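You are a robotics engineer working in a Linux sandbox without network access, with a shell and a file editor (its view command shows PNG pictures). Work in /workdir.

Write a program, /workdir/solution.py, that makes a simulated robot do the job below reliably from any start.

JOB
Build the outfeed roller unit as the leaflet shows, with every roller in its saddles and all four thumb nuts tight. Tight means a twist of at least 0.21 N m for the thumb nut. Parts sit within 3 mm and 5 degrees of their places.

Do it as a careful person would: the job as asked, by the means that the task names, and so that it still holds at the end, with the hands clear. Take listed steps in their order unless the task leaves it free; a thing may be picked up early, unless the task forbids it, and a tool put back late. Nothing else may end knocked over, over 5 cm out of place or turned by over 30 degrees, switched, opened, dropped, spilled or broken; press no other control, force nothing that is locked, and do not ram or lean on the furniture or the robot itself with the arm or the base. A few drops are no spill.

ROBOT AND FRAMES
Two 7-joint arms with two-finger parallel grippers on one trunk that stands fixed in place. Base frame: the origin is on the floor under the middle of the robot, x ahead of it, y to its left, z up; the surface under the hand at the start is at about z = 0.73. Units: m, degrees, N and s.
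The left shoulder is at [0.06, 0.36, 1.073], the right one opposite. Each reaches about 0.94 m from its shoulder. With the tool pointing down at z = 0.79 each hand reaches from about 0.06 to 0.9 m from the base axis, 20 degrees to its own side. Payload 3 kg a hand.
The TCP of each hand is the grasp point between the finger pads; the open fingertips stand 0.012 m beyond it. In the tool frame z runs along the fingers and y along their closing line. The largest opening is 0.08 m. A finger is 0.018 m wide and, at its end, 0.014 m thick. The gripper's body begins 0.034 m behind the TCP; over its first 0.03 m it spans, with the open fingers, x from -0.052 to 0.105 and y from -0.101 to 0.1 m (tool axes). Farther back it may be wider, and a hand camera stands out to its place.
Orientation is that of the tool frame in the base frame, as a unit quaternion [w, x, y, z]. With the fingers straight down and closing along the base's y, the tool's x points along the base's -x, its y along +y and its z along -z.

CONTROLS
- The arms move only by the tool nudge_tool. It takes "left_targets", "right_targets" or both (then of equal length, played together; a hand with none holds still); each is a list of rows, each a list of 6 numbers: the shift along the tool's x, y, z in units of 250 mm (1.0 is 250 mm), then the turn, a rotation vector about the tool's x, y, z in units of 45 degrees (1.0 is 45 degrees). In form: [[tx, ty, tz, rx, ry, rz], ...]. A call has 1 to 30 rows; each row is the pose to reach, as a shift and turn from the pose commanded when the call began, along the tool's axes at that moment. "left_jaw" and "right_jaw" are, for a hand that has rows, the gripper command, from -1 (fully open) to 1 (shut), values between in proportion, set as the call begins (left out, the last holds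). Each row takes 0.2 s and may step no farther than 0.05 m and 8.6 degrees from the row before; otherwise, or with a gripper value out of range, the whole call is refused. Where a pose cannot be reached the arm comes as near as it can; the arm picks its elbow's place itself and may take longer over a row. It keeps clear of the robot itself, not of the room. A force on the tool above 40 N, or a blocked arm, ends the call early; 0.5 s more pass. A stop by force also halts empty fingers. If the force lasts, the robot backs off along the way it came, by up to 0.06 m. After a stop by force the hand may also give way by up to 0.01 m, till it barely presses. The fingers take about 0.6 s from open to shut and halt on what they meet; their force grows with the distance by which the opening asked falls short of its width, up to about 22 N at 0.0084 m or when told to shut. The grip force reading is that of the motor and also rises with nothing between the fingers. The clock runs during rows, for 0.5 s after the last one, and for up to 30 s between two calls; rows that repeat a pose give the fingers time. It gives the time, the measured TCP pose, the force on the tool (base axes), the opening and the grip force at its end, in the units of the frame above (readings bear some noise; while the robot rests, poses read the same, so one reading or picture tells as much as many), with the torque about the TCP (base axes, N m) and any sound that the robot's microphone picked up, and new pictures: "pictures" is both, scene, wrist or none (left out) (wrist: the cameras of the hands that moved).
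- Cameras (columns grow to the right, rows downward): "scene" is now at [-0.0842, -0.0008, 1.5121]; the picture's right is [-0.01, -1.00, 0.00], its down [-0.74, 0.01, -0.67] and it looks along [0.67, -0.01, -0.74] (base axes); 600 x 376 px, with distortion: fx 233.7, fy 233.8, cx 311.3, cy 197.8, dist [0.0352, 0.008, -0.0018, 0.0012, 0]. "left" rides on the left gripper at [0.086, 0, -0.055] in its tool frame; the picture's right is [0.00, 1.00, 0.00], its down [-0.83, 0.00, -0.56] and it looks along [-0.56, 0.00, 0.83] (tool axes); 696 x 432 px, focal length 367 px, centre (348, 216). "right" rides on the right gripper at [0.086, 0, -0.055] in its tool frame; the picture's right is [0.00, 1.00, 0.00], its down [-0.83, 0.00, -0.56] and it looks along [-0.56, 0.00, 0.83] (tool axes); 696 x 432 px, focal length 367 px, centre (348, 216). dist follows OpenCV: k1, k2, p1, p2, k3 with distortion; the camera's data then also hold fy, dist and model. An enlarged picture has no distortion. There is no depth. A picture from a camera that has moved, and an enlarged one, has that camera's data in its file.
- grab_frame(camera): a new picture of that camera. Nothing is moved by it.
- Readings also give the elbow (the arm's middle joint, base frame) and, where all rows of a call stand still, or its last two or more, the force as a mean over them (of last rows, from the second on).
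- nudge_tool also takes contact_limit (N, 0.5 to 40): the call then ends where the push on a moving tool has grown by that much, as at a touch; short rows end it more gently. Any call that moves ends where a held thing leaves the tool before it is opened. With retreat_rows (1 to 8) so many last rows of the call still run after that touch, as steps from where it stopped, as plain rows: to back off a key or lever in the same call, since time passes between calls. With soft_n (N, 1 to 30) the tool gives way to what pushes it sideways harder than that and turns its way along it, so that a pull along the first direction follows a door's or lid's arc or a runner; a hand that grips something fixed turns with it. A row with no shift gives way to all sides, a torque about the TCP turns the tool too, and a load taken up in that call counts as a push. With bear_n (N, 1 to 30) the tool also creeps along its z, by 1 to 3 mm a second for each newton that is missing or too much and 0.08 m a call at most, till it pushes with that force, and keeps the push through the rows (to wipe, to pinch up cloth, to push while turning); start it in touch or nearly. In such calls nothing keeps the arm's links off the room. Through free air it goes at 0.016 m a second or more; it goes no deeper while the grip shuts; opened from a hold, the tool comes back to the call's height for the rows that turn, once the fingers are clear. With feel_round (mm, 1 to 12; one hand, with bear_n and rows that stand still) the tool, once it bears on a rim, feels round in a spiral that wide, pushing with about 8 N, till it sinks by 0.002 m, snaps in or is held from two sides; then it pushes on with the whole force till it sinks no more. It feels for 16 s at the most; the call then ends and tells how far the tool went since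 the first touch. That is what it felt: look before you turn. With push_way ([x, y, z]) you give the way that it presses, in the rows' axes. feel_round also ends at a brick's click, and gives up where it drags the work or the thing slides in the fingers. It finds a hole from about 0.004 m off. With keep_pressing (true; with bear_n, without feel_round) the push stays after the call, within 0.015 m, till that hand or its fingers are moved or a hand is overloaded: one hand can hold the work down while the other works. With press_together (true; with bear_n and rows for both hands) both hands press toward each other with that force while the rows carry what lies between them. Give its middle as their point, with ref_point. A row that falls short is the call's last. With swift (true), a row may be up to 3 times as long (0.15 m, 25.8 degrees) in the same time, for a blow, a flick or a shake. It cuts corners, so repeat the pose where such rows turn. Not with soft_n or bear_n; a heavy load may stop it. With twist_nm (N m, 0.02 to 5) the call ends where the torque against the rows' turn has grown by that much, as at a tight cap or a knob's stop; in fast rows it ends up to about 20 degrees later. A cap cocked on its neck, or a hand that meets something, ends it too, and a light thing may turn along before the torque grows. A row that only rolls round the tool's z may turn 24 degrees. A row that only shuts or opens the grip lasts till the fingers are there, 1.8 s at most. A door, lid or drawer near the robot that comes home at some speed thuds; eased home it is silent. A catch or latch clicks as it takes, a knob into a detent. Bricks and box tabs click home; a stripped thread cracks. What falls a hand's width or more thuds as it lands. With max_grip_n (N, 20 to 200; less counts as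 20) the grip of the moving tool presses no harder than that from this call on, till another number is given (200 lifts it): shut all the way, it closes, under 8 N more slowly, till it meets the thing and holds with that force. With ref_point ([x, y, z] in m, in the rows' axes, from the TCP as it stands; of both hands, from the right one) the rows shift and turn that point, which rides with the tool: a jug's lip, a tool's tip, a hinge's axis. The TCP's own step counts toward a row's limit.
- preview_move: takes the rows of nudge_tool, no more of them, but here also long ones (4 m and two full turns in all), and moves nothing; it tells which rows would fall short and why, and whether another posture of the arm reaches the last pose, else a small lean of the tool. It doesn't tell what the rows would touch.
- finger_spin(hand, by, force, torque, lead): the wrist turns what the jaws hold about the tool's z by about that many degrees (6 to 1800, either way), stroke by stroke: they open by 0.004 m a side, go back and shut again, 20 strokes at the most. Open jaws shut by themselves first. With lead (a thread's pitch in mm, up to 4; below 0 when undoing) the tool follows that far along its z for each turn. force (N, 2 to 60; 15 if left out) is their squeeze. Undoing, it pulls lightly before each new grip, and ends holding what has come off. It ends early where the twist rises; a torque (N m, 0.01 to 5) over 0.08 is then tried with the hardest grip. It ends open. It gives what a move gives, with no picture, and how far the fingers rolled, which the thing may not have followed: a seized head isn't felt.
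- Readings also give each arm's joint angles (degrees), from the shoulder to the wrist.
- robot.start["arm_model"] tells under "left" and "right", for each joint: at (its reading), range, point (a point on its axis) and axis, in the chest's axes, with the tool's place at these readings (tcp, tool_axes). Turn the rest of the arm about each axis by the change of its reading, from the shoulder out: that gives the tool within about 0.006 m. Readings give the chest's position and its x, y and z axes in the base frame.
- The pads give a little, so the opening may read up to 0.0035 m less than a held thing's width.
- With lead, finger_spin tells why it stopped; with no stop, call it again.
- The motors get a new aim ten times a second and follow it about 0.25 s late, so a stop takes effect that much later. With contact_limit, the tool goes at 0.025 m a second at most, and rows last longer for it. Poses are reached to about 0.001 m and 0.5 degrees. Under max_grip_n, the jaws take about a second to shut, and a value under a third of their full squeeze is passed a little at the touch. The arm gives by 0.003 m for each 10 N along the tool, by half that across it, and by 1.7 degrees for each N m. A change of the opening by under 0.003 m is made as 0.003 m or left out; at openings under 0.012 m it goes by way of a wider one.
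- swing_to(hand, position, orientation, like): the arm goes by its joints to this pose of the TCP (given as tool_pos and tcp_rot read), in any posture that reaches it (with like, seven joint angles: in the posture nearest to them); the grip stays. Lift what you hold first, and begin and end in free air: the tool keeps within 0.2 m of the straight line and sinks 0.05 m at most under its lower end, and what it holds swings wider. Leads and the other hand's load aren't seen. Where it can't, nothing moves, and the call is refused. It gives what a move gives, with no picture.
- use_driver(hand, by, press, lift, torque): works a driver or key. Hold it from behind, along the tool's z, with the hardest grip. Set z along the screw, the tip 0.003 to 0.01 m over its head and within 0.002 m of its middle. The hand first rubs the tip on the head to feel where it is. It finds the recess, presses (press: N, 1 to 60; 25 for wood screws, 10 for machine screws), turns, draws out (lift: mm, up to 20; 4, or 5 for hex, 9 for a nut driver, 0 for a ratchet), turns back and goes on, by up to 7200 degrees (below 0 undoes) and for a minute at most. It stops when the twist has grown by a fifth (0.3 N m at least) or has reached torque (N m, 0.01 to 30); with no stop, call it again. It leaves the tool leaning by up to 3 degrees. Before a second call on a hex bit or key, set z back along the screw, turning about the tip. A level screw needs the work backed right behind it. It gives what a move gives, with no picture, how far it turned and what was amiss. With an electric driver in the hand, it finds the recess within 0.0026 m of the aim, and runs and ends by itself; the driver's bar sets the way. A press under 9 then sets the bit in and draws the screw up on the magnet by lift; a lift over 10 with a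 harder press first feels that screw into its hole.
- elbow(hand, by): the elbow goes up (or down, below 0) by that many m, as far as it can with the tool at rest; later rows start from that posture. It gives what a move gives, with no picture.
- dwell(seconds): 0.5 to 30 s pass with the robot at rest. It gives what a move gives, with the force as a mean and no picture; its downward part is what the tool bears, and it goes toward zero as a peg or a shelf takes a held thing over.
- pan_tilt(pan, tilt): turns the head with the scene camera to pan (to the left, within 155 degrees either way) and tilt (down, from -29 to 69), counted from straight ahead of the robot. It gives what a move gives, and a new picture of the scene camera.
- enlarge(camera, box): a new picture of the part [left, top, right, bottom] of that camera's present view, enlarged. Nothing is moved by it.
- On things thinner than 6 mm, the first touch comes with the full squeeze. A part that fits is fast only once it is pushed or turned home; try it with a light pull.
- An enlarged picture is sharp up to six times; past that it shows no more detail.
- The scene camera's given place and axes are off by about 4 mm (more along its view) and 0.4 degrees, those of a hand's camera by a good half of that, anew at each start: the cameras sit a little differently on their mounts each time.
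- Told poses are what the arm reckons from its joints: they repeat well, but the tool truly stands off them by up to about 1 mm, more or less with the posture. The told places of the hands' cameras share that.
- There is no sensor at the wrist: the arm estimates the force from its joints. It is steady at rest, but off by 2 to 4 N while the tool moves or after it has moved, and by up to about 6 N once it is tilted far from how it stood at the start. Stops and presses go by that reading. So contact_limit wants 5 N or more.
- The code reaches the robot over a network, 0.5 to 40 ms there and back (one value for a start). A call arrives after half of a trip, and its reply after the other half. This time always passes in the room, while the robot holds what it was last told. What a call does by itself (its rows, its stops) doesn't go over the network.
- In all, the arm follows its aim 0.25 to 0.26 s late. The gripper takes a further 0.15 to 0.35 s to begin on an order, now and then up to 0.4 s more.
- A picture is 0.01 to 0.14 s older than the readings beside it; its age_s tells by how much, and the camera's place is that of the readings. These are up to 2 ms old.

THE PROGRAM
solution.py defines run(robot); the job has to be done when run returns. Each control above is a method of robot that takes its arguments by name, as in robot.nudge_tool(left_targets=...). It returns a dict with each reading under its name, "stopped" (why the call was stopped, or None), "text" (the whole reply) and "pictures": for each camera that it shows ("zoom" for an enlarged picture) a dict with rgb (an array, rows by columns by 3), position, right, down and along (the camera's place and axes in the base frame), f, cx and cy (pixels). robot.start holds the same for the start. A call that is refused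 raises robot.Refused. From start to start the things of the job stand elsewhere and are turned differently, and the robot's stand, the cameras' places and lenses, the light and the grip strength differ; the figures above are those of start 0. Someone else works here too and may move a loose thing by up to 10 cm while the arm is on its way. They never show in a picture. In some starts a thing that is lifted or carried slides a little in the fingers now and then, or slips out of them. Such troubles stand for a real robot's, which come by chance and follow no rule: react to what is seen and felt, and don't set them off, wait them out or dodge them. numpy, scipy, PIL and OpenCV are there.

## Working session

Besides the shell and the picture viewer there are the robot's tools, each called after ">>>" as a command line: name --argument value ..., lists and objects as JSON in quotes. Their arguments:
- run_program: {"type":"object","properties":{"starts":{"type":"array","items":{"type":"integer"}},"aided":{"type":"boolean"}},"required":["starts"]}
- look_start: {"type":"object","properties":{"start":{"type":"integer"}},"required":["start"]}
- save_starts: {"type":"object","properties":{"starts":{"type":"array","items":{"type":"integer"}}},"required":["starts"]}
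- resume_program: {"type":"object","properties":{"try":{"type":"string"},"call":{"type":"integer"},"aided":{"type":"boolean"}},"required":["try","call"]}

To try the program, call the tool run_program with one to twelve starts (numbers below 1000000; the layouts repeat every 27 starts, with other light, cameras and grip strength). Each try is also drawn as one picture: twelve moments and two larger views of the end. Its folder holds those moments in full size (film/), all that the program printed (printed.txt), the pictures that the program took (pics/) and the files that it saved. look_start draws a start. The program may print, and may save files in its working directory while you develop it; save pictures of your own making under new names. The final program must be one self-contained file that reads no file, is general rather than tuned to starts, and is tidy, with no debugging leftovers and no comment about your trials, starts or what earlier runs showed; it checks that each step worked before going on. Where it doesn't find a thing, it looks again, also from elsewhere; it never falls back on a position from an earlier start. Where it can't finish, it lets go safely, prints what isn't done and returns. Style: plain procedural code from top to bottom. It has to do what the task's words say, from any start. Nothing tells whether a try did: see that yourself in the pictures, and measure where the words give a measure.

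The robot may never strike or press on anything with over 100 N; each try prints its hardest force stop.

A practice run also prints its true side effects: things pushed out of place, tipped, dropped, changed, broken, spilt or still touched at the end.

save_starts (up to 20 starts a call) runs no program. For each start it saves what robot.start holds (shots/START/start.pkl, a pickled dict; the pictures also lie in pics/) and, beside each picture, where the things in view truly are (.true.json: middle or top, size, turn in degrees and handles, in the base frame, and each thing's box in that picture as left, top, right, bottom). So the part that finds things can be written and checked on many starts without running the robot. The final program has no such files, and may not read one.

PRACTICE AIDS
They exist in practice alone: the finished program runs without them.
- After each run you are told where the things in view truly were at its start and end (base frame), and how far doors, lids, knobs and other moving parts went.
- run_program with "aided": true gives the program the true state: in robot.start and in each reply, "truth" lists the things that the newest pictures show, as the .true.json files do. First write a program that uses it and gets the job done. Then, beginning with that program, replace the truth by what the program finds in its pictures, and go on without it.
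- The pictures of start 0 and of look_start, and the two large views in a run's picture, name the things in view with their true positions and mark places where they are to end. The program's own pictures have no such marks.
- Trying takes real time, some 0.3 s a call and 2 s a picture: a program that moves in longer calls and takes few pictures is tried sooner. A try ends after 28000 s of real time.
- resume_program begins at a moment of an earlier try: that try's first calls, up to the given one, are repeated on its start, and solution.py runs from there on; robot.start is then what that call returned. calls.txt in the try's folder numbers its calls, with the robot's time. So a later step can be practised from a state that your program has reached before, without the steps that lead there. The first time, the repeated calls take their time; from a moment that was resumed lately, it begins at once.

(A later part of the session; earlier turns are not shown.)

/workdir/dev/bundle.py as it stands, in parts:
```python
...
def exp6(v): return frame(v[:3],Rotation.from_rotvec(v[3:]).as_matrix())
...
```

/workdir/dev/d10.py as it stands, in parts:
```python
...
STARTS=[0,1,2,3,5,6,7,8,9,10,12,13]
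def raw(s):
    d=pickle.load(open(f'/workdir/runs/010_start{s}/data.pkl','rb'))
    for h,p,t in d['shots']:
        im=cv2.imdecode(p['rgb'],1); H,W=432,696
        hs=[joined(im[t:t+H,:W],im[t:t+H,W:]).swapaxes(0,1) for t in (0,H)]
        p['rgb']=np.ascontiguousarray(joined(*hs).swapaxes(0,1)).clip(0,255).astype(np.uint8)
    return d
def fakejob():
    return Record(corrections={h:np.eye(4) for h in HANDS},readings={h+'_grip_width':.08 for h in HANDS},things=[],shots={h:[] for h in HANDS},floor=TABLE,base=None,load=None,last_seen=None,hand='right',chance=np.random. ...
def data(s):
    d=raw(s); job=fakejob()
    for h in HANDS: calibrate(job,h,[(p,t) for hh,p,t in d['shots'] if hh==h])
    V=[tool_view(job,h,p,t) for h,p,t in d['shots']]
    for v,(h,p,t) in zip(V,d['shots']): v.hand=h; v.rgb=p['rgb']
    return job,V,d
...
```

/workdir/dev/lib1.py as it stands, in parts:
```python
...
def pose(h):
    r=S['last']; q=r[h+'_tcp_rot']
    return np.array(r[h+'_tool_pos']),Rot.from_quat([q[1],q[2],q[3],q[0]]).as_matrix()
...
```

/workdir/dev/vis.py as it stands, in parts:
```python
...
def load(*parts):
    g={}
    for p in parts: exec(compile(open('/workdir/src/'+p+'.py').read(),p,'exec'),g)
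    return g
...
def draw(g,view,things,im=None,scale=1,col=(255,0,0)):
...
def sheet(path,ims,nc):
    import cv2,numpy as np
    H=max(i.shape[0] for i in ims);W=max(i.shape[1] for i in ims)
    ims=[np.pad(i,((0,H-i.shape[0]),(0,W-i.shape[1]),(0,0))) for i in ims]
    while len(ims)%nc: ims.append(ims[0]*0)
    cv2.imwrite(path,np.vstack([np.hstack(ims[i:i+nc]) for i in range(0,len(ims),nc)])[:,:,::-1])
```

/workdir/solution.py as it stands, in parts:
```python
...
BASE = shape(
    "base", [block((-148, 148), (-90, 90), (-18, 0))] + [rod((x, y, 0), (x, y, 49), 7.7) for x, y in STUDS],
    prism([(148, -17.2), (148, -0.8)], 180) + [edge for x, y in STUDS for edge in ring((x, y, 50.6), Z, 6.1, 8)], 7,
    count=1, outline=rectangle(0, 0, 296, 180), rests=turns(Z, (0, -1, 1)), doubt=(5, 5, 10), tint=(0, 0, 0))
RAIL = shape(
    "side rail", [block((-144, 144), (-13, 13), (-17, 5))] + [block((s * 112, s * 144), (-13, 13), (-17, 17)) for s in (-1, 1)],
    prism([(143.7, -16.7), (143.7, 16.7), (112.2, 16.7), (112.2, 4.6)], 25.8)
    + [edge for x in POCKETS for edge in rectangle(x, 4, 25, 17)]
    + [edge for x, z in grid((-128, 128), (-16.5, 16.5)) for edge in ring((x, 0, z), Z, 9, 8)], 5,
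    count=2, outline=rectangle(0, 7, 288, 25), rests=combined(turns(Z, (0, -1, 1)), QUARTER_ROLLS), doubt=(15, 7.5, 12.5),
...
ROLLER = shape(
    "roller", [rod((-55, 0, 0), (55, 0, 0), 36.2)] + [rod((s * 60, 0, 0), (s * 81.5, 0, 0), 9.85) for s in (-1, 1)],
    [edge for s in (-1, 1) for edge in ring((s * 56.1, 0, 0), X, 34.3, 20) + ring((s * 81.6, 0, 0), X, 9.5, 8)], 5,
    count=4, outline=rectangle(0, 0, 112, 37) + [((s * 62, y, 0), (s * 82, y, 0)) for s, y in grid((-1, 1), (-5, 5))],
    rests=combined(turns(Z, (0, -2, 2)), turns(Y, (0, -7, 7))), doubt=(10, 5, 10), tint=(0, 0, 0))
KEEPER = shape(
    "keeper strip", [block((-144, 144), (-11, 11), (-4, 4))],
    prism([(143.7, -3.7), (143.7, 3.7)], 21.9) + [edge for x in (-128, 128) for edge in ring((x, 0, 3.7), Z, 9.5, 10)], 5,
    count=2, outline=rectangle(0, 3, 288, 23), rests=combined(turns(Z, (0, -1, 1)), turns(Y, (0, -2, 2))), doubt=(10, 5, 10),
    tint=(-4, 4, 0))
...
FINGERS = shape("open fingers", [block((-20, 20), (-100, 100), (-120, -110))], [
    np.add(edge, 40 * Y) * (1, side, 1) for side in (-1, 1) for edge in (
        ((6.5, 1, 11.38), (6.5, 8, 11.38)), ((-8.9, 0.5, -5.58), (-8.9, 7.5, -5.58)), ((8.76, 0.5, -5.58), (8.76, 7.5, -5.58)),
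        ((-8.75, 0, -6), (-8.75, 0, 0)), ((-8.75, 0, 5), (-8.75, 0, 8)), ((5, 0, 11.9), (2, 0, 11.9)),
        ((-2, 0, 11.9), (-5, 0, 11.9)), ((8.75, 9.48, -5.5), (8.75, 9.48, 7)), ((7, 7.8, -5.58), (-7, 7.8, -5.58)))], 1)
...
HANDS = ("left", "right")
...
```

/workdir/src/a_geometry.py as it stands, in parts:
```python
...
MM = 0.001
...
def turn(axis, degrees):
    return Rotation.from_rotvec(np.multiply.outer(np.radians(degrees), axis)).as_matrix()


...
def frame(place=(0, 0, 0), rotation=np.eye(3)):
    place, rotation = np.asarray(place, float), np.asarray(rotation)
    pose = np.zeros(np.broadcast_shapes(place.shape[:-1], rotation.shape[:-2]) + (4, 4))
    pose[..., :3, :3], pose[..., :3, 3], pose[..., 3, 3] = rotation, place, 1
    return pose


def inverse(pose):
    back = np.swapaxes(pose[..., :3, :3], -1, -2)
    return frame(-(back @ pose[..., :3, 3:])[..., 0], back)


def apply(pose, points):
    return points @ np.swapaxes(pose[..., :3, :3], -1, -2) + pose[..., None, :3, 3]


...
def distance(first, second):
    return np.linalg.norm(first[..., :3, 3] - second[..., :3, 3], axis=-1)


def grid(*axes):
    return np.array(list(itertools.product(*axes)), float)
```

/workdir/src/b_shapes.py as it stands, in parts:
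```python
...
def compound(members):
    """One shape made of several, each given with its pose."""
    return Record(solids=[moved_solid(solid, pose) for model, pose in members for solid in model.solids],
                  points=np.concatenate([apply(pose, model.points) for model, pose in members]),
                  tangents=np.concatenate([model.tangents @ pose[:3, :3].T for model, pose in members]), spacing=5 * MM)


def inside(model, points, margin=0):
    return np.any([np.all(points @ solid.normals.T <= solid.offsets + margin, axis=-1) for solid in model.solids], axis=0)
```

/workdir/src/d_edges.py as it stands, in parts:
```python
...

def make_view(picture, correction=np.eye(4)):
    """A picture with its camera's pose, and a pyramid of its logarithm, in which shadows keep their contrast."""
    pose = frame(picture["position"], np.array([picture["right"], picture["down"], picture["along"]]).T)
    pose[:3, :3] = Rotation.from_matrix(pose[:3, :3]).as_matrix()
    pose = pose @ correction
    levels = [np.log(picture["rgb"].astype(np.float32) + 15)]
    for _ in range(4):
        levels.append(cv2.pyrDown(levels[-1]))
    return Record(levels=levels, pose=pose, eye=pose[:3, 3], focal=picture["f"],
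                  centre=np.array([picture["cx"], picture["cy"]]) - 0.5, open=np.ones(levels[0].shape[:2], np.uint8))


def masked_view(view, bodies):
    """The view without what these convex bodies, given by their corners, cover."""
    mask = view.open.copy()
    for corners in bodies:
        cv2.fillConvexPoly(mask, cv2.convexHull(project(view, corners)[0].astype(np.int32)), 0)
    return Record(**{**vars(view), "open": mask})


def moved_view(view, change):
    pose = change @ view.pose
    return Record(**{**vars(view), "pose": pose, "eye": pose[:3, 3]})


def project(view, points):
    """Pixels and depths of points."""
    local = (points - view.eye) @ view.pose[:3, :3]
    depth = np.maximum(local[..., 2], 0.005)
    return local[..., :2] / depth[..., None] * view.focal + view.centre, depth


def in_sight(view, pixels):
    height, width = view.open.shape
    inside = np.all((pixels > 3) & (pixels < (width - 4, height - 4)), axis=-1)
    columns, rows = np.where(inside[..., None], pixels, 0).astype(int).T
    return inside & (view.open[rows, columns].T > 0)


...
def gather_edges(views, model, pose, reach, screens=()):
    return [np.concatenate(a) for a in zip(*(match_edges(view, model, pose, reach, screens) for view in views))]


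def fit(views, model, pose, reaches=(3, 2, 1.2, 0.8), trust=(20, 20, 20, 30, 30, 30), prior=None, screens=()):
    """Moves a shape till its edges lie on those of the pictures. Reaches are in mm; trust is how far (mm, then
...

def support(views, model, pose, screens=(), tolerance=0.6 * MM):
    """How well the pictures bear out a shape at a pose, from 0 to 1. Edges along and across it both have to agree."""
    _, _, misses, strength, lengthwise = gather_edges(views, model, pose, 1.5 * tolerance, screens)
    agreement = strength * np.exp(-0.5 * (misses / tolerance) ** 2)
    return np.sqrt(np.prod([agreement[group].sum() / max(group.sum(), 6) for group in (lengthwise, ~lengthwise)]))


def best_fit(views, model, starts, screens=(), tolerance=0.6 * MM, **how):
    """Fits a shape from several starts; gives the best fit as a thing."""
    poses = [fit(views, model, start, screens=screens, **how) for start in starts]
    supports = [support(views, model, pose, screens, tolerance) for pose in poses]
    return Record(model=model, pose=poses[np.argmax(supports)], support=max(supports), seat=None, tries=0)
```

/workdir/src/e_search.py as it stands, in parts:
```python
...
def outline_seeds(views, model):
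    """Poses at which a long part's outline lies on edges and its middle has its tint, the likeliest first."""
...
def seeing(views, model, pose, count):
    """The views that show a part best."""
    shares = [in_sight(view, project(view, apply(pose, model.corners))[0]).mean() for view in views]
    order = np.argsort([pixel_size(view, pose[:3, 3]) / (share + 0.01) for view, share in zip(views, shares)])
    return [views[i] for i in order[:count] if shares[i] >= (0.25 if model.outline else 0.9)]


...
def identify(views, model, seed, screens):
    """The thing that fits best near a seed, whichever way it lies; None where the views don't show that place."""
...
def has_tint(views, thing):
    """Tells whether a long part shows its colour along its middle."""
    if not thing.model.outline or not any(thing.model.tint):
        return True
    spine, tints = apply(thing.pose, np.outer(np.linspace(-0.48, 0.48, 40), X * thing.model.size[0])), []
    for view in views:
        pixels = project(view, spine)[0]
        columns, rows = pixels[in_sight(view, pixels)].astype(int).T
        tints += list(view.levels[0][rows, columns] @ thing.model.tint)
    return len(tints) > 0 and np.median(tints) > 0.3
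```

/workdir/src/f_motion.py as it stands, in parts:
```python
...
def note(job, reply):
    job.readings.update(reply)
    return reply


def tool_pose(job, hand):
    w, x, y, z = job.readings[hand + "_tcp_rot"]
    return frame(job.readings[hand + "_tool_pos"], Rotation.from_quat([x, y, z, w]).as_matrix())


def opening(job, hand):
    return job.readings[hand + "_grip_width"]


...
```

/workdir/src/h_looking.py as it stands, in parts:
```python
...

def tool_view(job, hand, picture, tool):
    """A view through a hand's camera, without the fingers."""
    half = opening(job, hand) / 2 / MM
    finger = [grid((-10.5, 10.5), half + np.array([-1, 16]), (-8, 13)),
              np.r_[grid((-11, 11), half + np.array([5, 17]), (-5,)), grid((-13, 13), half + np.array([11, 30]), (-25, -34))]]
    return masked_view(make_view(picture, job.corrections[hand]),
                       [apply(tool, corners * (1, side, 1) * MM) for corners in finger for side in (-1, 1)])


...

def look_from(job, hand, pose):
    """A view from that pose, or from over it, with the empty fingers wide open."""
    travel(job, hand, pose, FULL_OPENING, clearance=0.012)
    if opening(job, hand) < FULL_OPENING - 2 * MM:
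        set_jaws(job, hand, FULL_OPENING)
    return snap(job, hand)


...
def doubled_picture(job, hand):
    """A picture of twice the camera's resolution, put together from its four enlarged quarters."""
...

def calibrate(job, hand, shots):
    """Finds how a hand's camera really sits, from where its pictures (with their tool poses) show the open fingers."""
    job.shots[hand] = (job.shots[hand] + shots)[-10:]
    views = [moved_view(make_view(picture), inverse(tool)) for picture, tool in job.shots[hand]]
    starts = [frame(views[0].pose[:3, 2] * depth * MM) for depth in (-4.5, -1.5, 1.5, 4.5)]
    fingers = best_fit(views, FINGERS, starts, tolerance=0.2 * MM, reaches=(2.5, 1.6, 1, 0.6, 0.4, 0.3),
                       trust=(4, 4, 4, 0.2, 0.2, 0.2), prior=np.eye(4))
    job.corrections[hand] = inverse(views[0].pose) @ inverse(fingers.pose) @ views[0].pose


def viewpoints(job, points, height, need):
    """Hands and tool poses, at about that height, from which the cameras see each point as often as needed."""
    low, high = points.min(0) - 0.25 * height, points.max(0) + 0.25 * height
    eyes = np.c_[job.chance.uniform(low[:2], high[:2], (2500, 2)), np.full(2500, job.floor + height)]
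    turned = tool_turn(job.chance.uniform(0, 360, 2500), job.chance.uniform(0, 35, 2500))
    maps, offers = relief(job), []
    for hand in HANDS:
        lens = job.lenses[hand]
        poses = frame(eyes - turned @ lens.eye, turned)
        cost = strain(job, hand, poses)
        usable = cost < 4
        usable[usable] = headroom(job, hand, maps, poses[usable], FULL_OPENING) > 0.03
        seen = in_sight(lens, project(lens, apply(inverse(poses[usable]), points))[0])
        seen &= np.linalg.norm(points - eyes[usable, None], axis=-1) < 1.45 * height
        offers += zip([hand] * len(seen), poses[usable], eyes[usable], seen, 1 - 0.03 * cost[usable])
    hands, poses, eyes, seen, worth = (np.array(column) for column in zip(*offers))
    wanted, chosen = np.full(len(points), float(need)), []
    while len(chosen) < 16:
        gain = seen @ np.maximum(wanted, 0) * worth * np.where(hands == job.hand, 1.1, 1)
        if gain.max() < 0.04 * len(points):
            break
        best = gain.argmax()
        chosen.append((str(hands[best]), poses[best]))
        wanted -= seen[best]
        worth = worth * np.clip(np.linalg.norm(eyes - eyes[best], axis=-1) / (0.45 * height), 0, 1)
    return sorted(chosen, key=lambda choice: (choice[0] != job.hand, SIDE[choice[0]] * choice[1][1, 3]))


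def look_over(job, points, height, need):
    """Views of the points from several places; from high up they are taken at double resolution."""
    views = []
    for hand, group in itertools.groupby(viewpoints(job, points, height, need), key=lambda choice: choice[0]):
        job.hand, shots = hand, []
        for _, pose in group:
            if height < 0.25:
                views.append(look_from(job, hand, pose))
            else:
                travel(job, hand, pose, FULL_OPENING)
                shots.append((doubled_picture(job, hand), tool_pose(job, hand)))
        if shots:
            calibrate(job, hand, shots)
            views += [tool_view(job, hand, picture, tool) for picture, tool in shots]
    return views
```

```bash
cd /workdir; cat > /tmp/a.py <<'EOF'
import sys; sys.path.insert(0,'/workdir/dev')
from d10 import *
np.set_printoptions(precision=3,suppress=True,linewidth=200)
def tintval(views,thing,tint):
    spine, tints = apply(thing.pose, np.outer(np.linspace(-0.48, 0.48, 40), X * thing.model.size[0])), []
    for view in views:
        pixels = project(view, spine)[0]
        columns, rows = pixels[in_sight(view, pixels)].astype(int).T
        tints += list(view.levels[0][rows, columns] @ tint)
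    return np.median(tints)
ims=[]
for s in (2,6,9,10,12,13):
    job,V,d=data(s)
    print(s,[ (t['name'][:4],'%.2f %.2f'%(tintval(V,Record(model=RAIL,pose=frame(t['centre'],turn(Z,t['yaw']))),RAIL.tint),tintval(V,Record(model=RAIL,pose=frame(t['centre'],turn(Z,t['yaw']))),KEEPER.tint))) for t in d['truth'] if t['name'][:4] in('side','keep')],'base %.2f'%tintval(V,Record(model=RAIL,pose=d['seed']),RAIL.tint))
    if s in(13,9):
        for p in outline_seeds(V,BASE)[:3]:
            f=identify(V,BASE,p,()); print(p[:3,3],f and (f.pose[:3,3],f.support))
        print([ (job.corrections[h][:3,3]*1e3) for h in HANDS])
        b=identify(V,BASE,d['seed'],()); 
        for v in seeing(V,BASE,b.pose,4): ims.append(cv2.resize(draw(g,v,[(BASE,b.pose)]),None,fx=.5,fy=.5,interpolation=cv2.INTER_AREA)); print('%.2f'%support([v],BASE,b.pose),v.hand,end=' ')
    if s==12:
        for t in d['truth']:
            if 'roller' in t['name']:
                f=identify(V,ROLLER,frame(t['centre'],turn(Z,t['yaw']+90)),()); print(t['centre'],f.support,[i for i,p in enumerate(outline_seeds(V,ROLLER)) if np.linalg.norm(p[:3,3]-t['centre'])<.02])
ims.append(d['scene']['rgb'])
sheet('/workdir/v/a.png',ims,3)
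EOF
python3 /tmp/a.py
```

```text
2 [('side', '0.28 -0.83'), ('keep', '-1.00 0.92'), ('side', '0.29 -0.89'), ('keep', '-1.10 1.07')] base -0.69
6 [('side', '0.26 -0.86'), ('keep', '-1.12 0.88'), ('side', '0.26 -0.83'), ('keep', '-1.27 1.03')] base -0.73
9 [('side', '0.13 -0.73'), ('keep', '-1.23 1.01'), ('side', '0.17 -0.80'), ('keep', '-1.32 1.10')] base -0.87
[ 0.568 -0.037  0.757] (array([ 0.568, -0.04 ,  0.758]), np.float64(0.5656621452310968))
[0.593 0.265 0.748] (array([0.588, 0.27 , 0.742]), np.float64(0.3432869946417201))
[0.568 0.013 0.757] (array([0.568, 0.015, 0.759]), np.float64(0.3613826919112387))
[array([-0.22 ,  0.883,  0.993]), array([2.531, 1.091, 2.566])]
0.34 right 0.20 right 0.28 right 0.31 right 10 [('side', '0.23 -0.89'), ('keep', '-1.25 0.89'), ('side', '0.24 -0.94'), ('keep', '-1.35 1.04')] base -0.76
12 [('side', '0.58 -0.94'), ('keep', '-0.66 0.74'), ('side', '0.64 -1.08'), ('keep', '-0.75 0.84')] base -0.33
[0.441, 0.299, 0.757] 0.647057127305221 [0]
[0.555, 0.291, 0.759] 0.6115234036423185 [3]
[0.625, 0.291, 0.759] 0.6260423253026994 [1]
[0.8, 0.303, 0.755] 0.5938509677502013 []
13 [('side', '0.56 -1.01'), ('keep', '-0.80 0.70'), ('side', '0.53 -0.89'), ('keep', '-1.02 0.93')] base -0.38
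[0.667 0.06  0.757] (array([0.668, 0.058, 0.761]), np.float64(0.4332446224618143))
[0.667 0.113 0.757] (array([0.668, 0.115, 0.761]), np.float64(0.2980674896223074))
[0.6   0.365 0.748] (array([0.606, 0.367, 0.74 ]), np.float64(0.2625883508807058))
[array([ 2.048, -0.104,  3.806]), array([-0.629,  0.879,  6.912])]
0.28 right 0.21 right 0.29 left 0.69 right 
```

View /workdir/v/a.png

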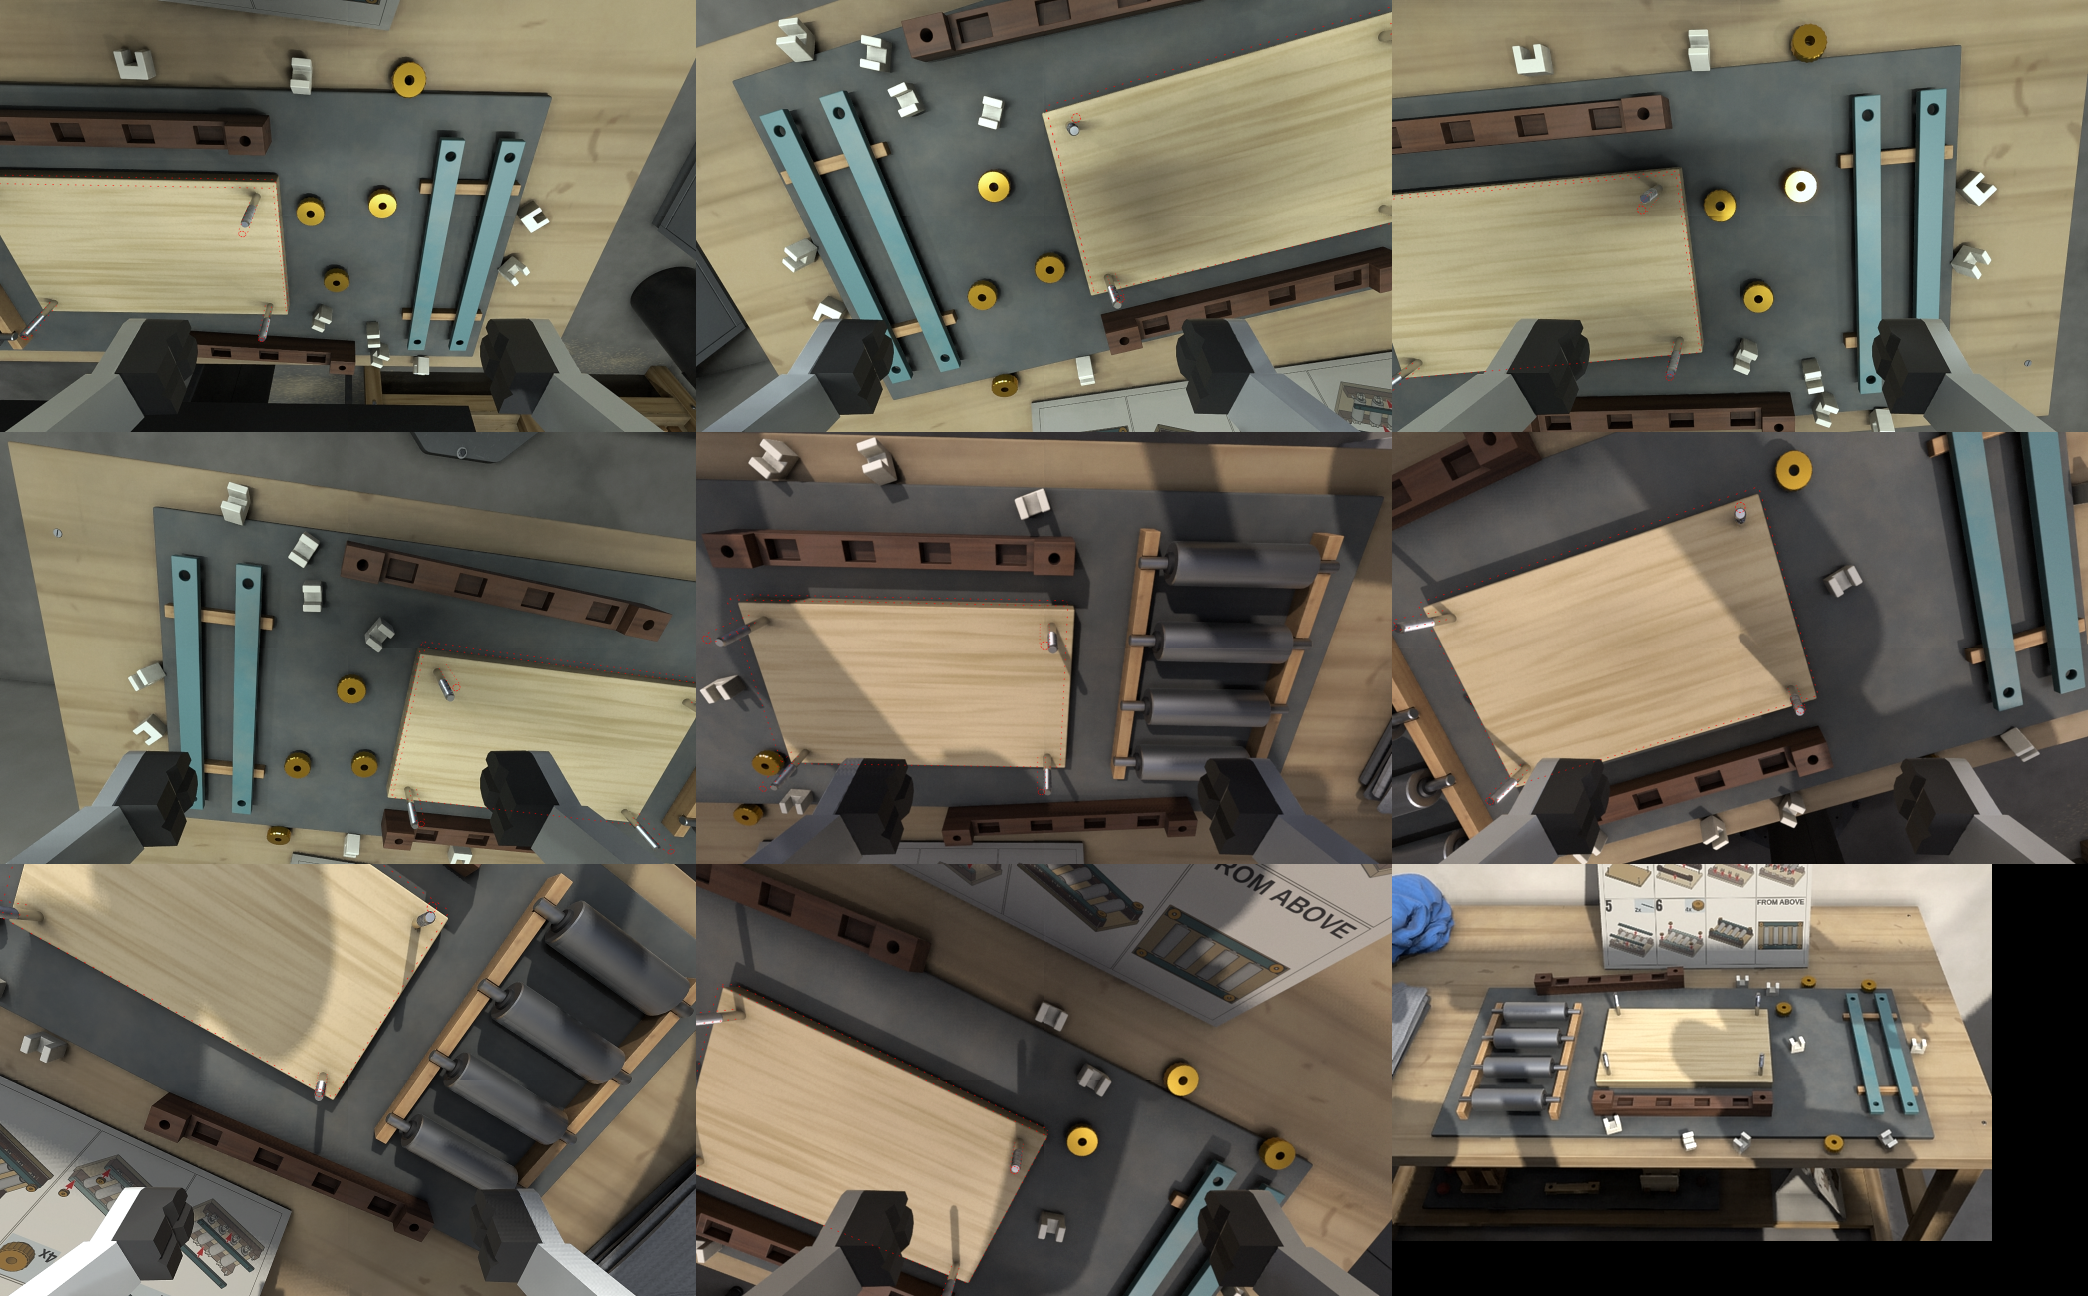

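```bash
cd /workdir; cat > dev/ed.py <<'EOF'
def sub(f,old,new):
    f='/workdir/src/'+f if '/' not in f else f
    s=open(f).read(); assert old in s,(f,old[:60]); open(f,'w').write(s.replace(old,new))
def span(f,a,b,new):
    f='/workdir/src/'+f if '/' not in f else f
    s=open(f).read(); i=s.index(a); j=s.index(b,i) if b else len(s); open(f,'w').write(s[:i]+new+s[j:])
EOF
PYTHONPATH=dev python3 - <<'EOF'
from ed import *
span('d_edges.py','def support',None,'''def support(views, model, pose, screens=(), tolerance=0.6 * MM):
    """How well the pictures bear out a shape at a pose, from 0 to 1; of a long one, both its sides and its ends."""
    _, _, misses, strength, lengthwise = gather_edges(views, model, pose, 1.5 * tolerance, screens)
    agreement = strength * np.exp(-0.5 * (misses / tolerance) ** 2)
    if model.size[0] < 0.1:
        return agreement.sum() / max(len(agreement), 15)
    return np.sqrt(np.prod([agreement[group].sum() / max(group.sum(), 6) for group in (lengthwise, ~lengthwise)]))


def best_fit(views, model, starts, screens=(), tolerance=0.6 * MM, **how):
    """Fits a shape from several starts; gives the best fit as a thing. Screens are things that may hide it."""
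    outline = apply(starts[0], model.corners.min(0) + grid(np.linspace(0, 1, 9), (0, 1), (0.5,)) * model.size)
    screens = [other for other in screens if inside(other.model, apply(inverse(other.pose), raised_points(outline)), 0.02).any()]
    poses = [fit(views, model, start, screens=screens, **how) for start in starts]
    supports = [support(views, model, pose, screens, tolerance) for pose in poses]
    return Record(model=model, pose=poses[np.argmax(supports)], support=max(supports), seat=None, tries=0)
''')
span('d_edges.py','    outline = apply(starts[0]','    poses = [fit','''    overhead = apply(starts[0], model.points[::4]) + 0.02 * Z
    screens = [other for other in screens if inside(other.model, apply(inverse(other.pose), overhead), 0.025).any()]
''')
sub('b_shapes.py',"for model, pose in members]), spacing=5 * MM)","for model, pose in members]),\n                  spacing=5 * MM, size=members[0][0].size)")
sub('e_search.py',"np.median(tints) > 0.3","np.median(tints) > -0.1")
EOF
cat > /tmp/a.py <<'EOF'
import sys; sys.path.insert(0,'/workdir/dev')
from d10 import *
np.set_printoptions(precision=1,suppress=True,linewidth=200)
ims=[]
for s in STARTS:
    d=raw(s)
    for h in HANDS:
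        views=[moved_view(make_view(p), inverse(t)) for hh,p,t in d['shots'] if hh==h]
        R=[]
        for o in grid((-2,2),(-2,2),(-4.5,-1.5,1.5,4.5)):
            p=fit(views,FINGERS,frame(views[0].pose[:3,:3]@o*MM),(2.5,1.6,1,.6,.4,.3),(4,4,4,.2,.2,.2),np.eye(4))
            R.append((support(views,FINGERS,p,tolerance=.2*MM),p))
        R.sort(key=lambda r:-r[0]); same=[r for r in R if distance(r[1],R[0][1])<.0007]; oth=[r for r in R if distance(r[1],R[0][1])>=.0007]
        print(s,h[0],len(views),'%.2f'%R[0][0],len(same),R[0][1][:3,3]*1e3,oth and '%.2f %.1fmm'%(oth[0][0],distance(oth[0][1],R[0][1])*1e3),end=' | ')
        if s==13 and h=='right':
            for v,(hh,p,t) in list(zip(views,d['shots']))[:2]:
                v.rgb=(255*(p['rgb']/255.)**.6).astype(np.uint8); ims.append(draw(g,v,[(FINGERS,R[0][1])],scale=2)[1150:1728,200:1000])
    print()
job,V,d=data(12); P=frame((.8,.303,.755))
for v in seeing(V,ROLLER,P,2):
    c=project(v,P[None,:3,3])[0][0].astype(int); ims.append(np.pad(v.rgb,((400,400),(400,400),(0,0)))[c[1]+111:c[1]+689,c[0]:c[0]+800])
sheet('/workdir/v/a.png',ims,2)
EOF
python3 /tmp/a.py
```

```text
0 l 4 0.58 5 [-1.   1.3  1.2] 0.41 2.7mm | 0 r 8 0.57 5 [-2.3 -2.   2.9] 0.39 5.2mm | 
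1 l 3 0.48 4 [3.1 0.9 1.1] 0.42 1.5mm | 1 r 9 0.62 6 [-1.8 -0.1  2.1] 0.41 5.2mm | 
2 l 4 0.51 4 [-0.8  0.8 -3.1] 0.41 0.8mm | 2 r 7 0.58 7 [ 2.4 -1.  -2.5] 0.40 1.4mm | 
3 l 2 0.50 3 [0.2 0.6 0.6] 0.49 1.2mm | 3 r 9 0.58 6 [ 2.6  0.  -0.1] 0.43 1.3mm | 
5 l 4 0.46 5 [-1.5  0.9  0.7] 0.34 3.7mm | 5 r 8 0.60 5 [0.4 2.4 2.5] 0.38 5.0mm | 
6 l 5 0.46 4 [-1.1 -0.8 -1.1] 0.43 0.9mm | 6 r 6 0.56 8 [-0.5 -0.4  0.4] 0.37 5.1mm | 
7 l 3 0.55 4 [-0.9  1.1  2.3] 0.47 1.0mm | 7 r 9 0.57 5 [-0.8 -1.2  2.2] 0.43 2.6mm | 
8 l 2 0.68 8 [-1.4  1.   1.9] 0.45 5.3mm | 8 r 10 0.53 6 [ 0.9 -1.   1.2] 0.37 2.6mm | 
9 l 1 0.70 7 [ 1.3  0.2 -0.4] 0.49 1.1mm | 9 r 10 0.55 6 [ 2.4 -2.5 -1.4] 0.39 1.8mm | 
10 l 3 0.58 6 [-1.7  0.8  1.6] 0.46 1.3mm | 10 r 8 0.63 6 [ 2.4 -0.5 -1.7] 0.42 4.9mm | 
12 l 3 0.48 2 [-4.2 -1.1 -0.3] 0.47 1.1mm | 12 r 8 0.55 5 [ 1.3 -0.6 -2.7] 0.38 4.6mm | 
13 l 4 0.53 1 [-1.5 -4.4 -0.6] 0.36 5.0mm | 13 r 8 0.56 4 [ 1.2  3.3 -2.8] 0.42 1.5mm | 
```

View /workdir/v/a.png

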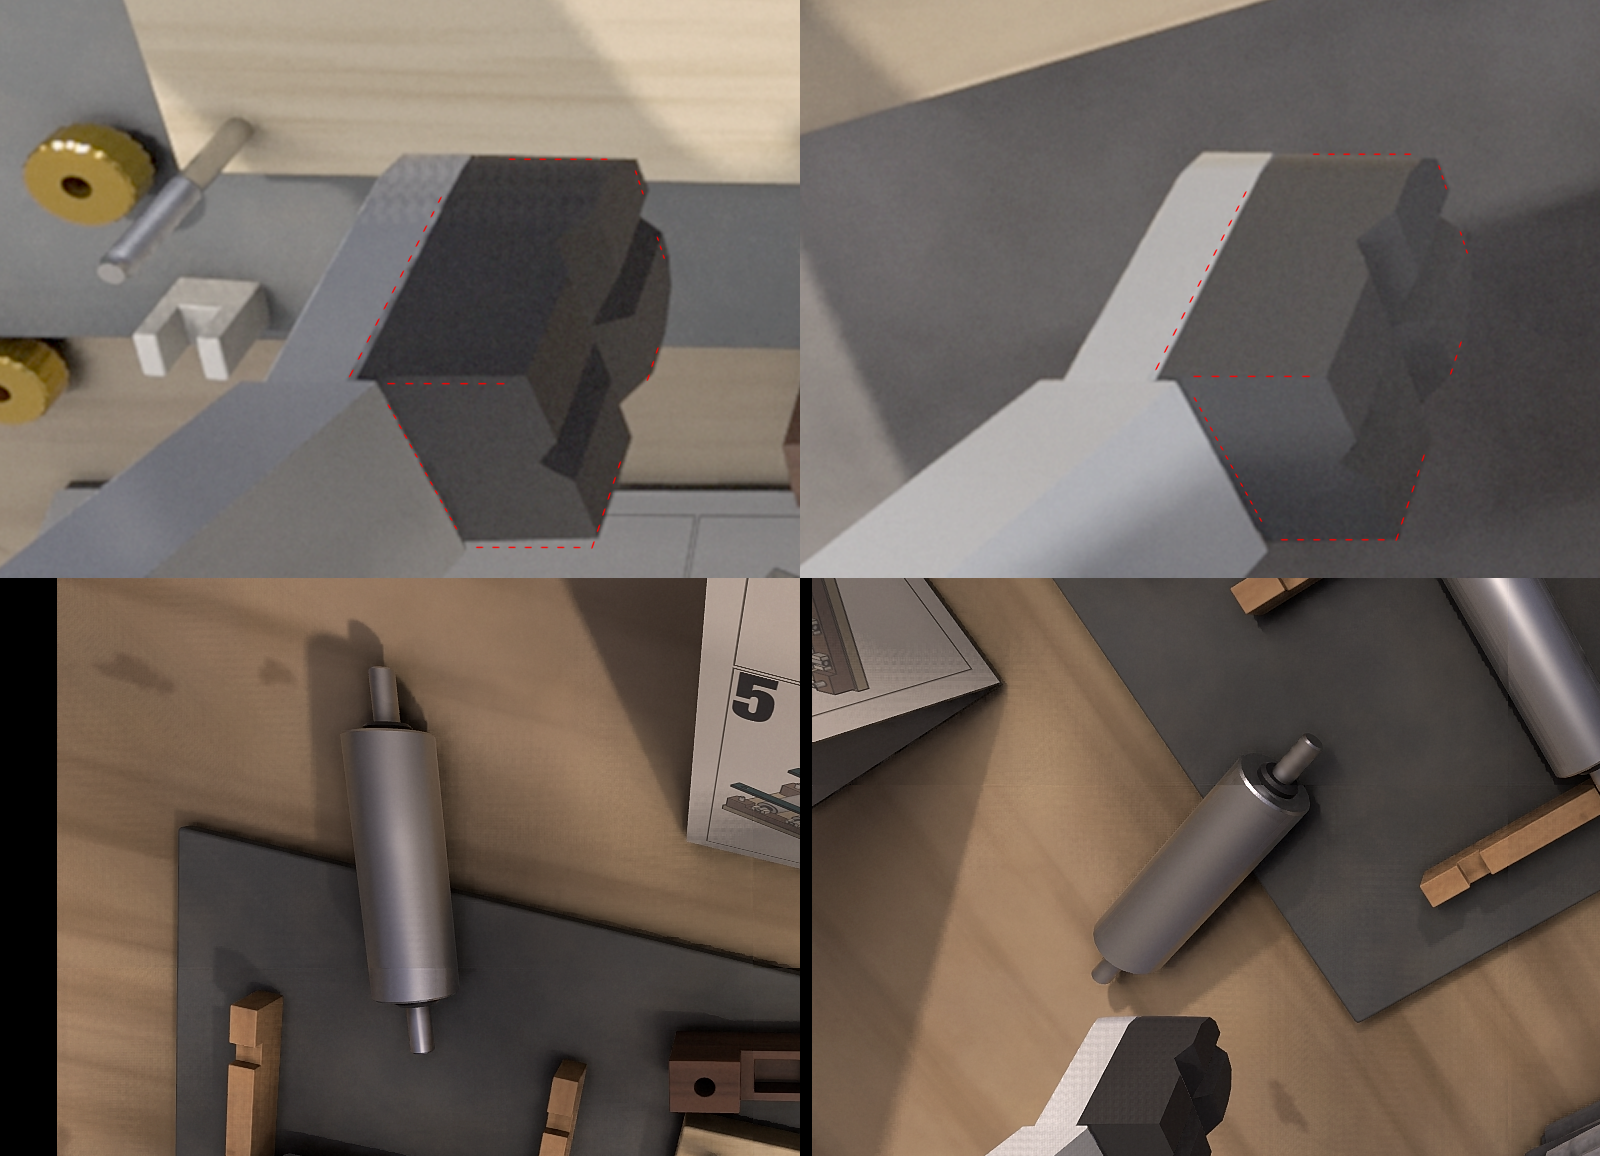

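```bash
cd /workdir; cat > /tmp/a.py <<'EOF'
import sys; sys.path.insert(0,'/workdir/dev')
from d10 import *
np.set_printoptions(precision=2,suppress=True,linewidth=200)
d=raw(13); print({k:(v.tolist() if hasattr(v,'tolist') else v) for k,v in d['shots'][0][1].items() if k!='rgb'})
for h,p,t in d['shots']:
    m=inverse(t)@make_view({**p,'rgb':p['rgb'][:32,:32]}).pose
    print(h,m[:3,3]*1e3,Rotation.from_matrix(m[:3,:3]@turn(Z,-90)).as_rotvec(degrees=True))
EOF
python3 /tmp/a.py; cat start0/pics/000_right.json; grep -o 'tcp_rot.\{40\}' runs/008_start0/printed.txt | head -3
```

```text
{'position': [0.4742, 0.1826, 1.0682], 'right': [-0.0251, 0.9997, -0.0009], 'down': [0.9098, 0.0232, 0.4143], 'along': [0.4142, 0.0096, -0.9102], 'f': 733.3, 'cx': 696.0, 'cy': 432.0, 'age_s': 0.032}
right [ 85.42   0.27 -54.11] [  0.07 -34.23   0.05]
right [ 85.65   0.09 -54.64] [ -0.03 -34.27   0.03]
right [ 85.39  -0.36 -54.21] [ -0.09 -34.25  -0.04]
right [ 85.64   0.02 -54.54] [  0.01 -34.25   0.08]
right [ 85.75   0.03 -54.4 ] [ -0.06 -34.14   0.09]
right [ 85.4   -0.27 -54.4 ] [ -0.12 -34.14   0.11]
right [ 85.64  -0.22 -54.47] [  0.14 -34.24  -0.08]
right [ 85.41  -0.25 -54.48] [ -0.04 -34.15  -0.08]
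left [ 85.55  -0.37 -54.7 ] [  0.05 -34.13  -0.03]
left [ 85.27   0.57 -54.94] [  0.06 -34.27   0.06]
left [ 85.16   0.43 -54.82] [ -0.03 -34.21   0.02]
left [ 84.77   0.53 -54.83] [  0.09 -34.19   0.06]
{"position": [0.5674, -0.1813, 1.1083], "right": [0.0004, 1.0, -0.0001], "down": [0.8274, -0.0003, 0.5618], "along": [0.5618, -0.0003, -0.8274], "f": 366.6, "cx": 348.0, "cy": 216.0, "age_s": 0.019}tcp_rot', 'left_contact_force', 'left_mean forc
tcp_rot', 'right_contact_force', 'right_mean fo
tcp_rot', 'left_contact_force', 'left_mean forc
```

```bash
cd /workdir; PYTHONPATH=dev python3 - <<'EOF'
from ed import *
span('h_looking.py','def tool_view','def look_from','''def tool_view(job, hand, picture):
    """A view through a hand's camera, without the fingers, and with the tool's pose at that moment."""
    view = make_view(picture, job.corrections[hand])
    view.tool = view.pose @ inverse(job.mounts[hand] @ job.corrections[hand])
    half = opening(job, hand) / 2 / MM
    finger = [grid((-10.5, 10.5), half + np.array([-1, 16]), (-8, 13)),
              np.r_[grid((-11, 11), half + np.array([5, 17]), (-5,)), grid((-13, 13), half + np.array([11, 30]), (-25, -34))]]
    return masked_view(view, [apply(view.tool, corners * (1, side, 1) * MM) for corners in finger for side in (-1, 1)])


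def in_tool_frame(view):
    return moved_view(view, inverse(view.tool))


def snap(job, hand):
    return tool_view(job, hand, note(job, job.robot.grab_frame(camera=hand))["pictures"][hand])


''')
span('h_looking.py','def calibrate','def viewpoints','''def calibrate(job, hand, pictures):
    """Finds how a hand's camera really sits, from where its pictures show the open fingers."""
    job.shots[hand] = (job.shots[hand] + pictures)[-8:]
    mount = job.mounts[hand]
    views = [moved_view(view, mount @ inverse(view.pose)) for view in map(make_view, job.shots[hand])]
    starts = frame(grid((-2, 2), (-2, 2), (-6, -3, 0, 3, 6)) @ mount[:3, :3].T * MM)
    fingers = best_fit(views, FINGERS, starts, tolerance=0.15 * MM, reaches=(2.5, 1.6, 1, 0.6, 0.4, 0.3),
                       trust=(4, 4, 4, 0.2, 0.2, 0.2), prior=np.eye(4))
    job.corrections[hand] = inverse(mount) @ inverse(fingers.pose) @ mount


''')
sub('h_looking.py',"shots.append((doubled_picture(job, hand), tool_pose(job, hand)))","shots.append(doubled_picture(job, hand))")
sub('h_looking.py',"tool_view(job, hand, picture, tool) for picture, tool in shots","tool_view(job, hand, picture) for picture in shots")
sub('d_edges.py','''def make_view(picture, correction=np.eye(4)):
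    """A picture with its camera's pose, and a pyramid of its logarithm, in which shadows keep their contrast."""
    pose = frame(picture["position"], np.array([picture["right"], picture["down"], picture["along"]]).T)
    pose[:3, :3] = Rotation.from_matrix(pose[:3, :3]).as_matrix()
    pose = pose @ correction
''','''def camera_pose(picture):
    axes = np.array([picture["right"], picture["down"], picture["along"]]).T
    return frame(picture["position"], Rotation.from_matrix(axes).as_matrix())


def make_view(picture, correction=np.eye(4)):
    """A picture with its camera's pose, and a pyramid of its logarithm, in which shadows keep their contrast."""
    pose = camera_pose(picture) @ correction
''')
sub('dev/d10.py',"calibrate(job,h,[(p,t) for hh","calibrate(job,h,[p for hh")
sub('dev/d10.py',"tool_view(job,h,p,t) for","tool_view(job,h,p) for")
sub('dev/d10.py',"things=[],","things=[],mounts={h:frame((.0856,0,-.0545),turn(Y,-34.18)@turn(Z,90)) for h in HANDS},")
EOF
cat > /tmp/a.py <<'EOF'
import sys; sys.path.insert(0,'/workdir/dev')
from d10 import *
from bundle import exp6
cams=pickle.load(open('/workdir/dev/cams.pkl','rb'))
np.set_printoptions(precision=1,suppress=True,linewidth=200)
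ims=[]; mount=fakejob().mounts['left']; RES={}
for s in STARTS:
    d=raw(s)
    for h in HANDS:
        P=[p for hh,p,t in d['shots'] if hh==h][:8]
        views=[moved_view(v,mount@inverse(v.pose)) for v in map(make_view,P)]
        R=[]
        for o in grid((-2,2),(-2,2),(-6,-3,0,3,6)):
            p=fit(views,FINGERS,frame(views[0].pose[:3,:3]@o*MM),(2.5,1.6,1,.6,.4,.3),(4,4,4,.2,.2,.2),np.eye(4))
            R.append((support(views,FINGERS,p,tolerance=.15*MM),p))
        R.sort(key=lambda r:-r[0]); same=[r for r in R if distance(r[1],R[0][1])<.0007]; oth=[r for r in R if distance(r[1],R[0][1])>=.0007]
        C=inverse(mount)@inverse(R[0][1])@mount
        e=(s,h) in cams and ((mount@exp6(cams[s,h])@inverse(mount)@R[0][1])[:3,3]*1e3)
        print(s,h[0],len(views),'%.2f'%R[0][0],len(same),oth and '%.2f %.1fmm'%(oth[0][0],distance(oth[0][1],R[0][1])*1e3),e,end=' | ')
        if s in(13,1) and h=='right':
            for v,p in list(zip(views,P))[1:3]:
                v.rgb=(255*(p['rgb']/255.)**.6).astype(np.uint8); ims.append(draw(g,v,[(FINGERS,R[0][1])],scale=2)[1150:1728,200:1000])
    print()
sheet('/workdir/v/a.png',ims,2)
EOF
python3 /tmp/a.py
```

```text
0 l 4 0.69 5 0.45 5.4mm [-0. -0.  0.] | 0 r 8 0.68 4 0.42 5.4mm [-0.  -0.1 -0. ] | 
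1 l 3 0.66 7 0.44 5.1mm [-0.1 -0.1  0. ] | 1 r 8 0.65 9 0.43 5.4mm [ 0.  -0.1 -0. ] | 
2 l 4 0.63 4 0.44 5.2mm [-0.1 -0.  -0.1] | 2 r 7 0.58 8 0.45 1.1mm [-0.1 -0.  -0. ] | 
3 l 2 0.65 10 0.44 5.2mm False | 3 r 8 0.69 8 0.46 5.1mm False | 
5 l 4 0.71 7 0.42 5.3mm [-0. -0. -0.] | 5 r 8 0.69 6 0.41 5.4mm [-0.  0. -0.] | 
6 l 5 0.67 4 0.50 0.9mm [-0.  -0.1 -0.1] | 6 r 6 0.67 11 0.43 5.3mm [-0.1 -0.   0. ] | 
7 l 3 0.71 7 0.60 0.7mm False | 7 r 8 0.70 5 0.58 0.7mm False | 
8 l 2 0.68 5 0.44 5.3mm [ 0.  -0.  -0.1] | 8 r 8 0.61 4 0.48 0.8mm [-0.  -0.1 -0. ] | 
9 l 1 0.68 8 0.60 0.7mm False | 9 r 8 0.69 7 0.44 5.1mm False | 
10 l 3 0.64 5 0.50 1.3mm [-0.1 -0.1 -0. ] | 10 r 8 0.68 8 0.46 5.1mm [-0.1 -0.1  0. ] | 
12 l 3 0.72 3 0.44 5.4mm False | 12 r 8 0.65 8 0.43 5.1mm False | 
13 l 4 0.67 2 0.42 5.4mm False | 13 r 8 0.63 5 0.48 1.0mm False | 
```

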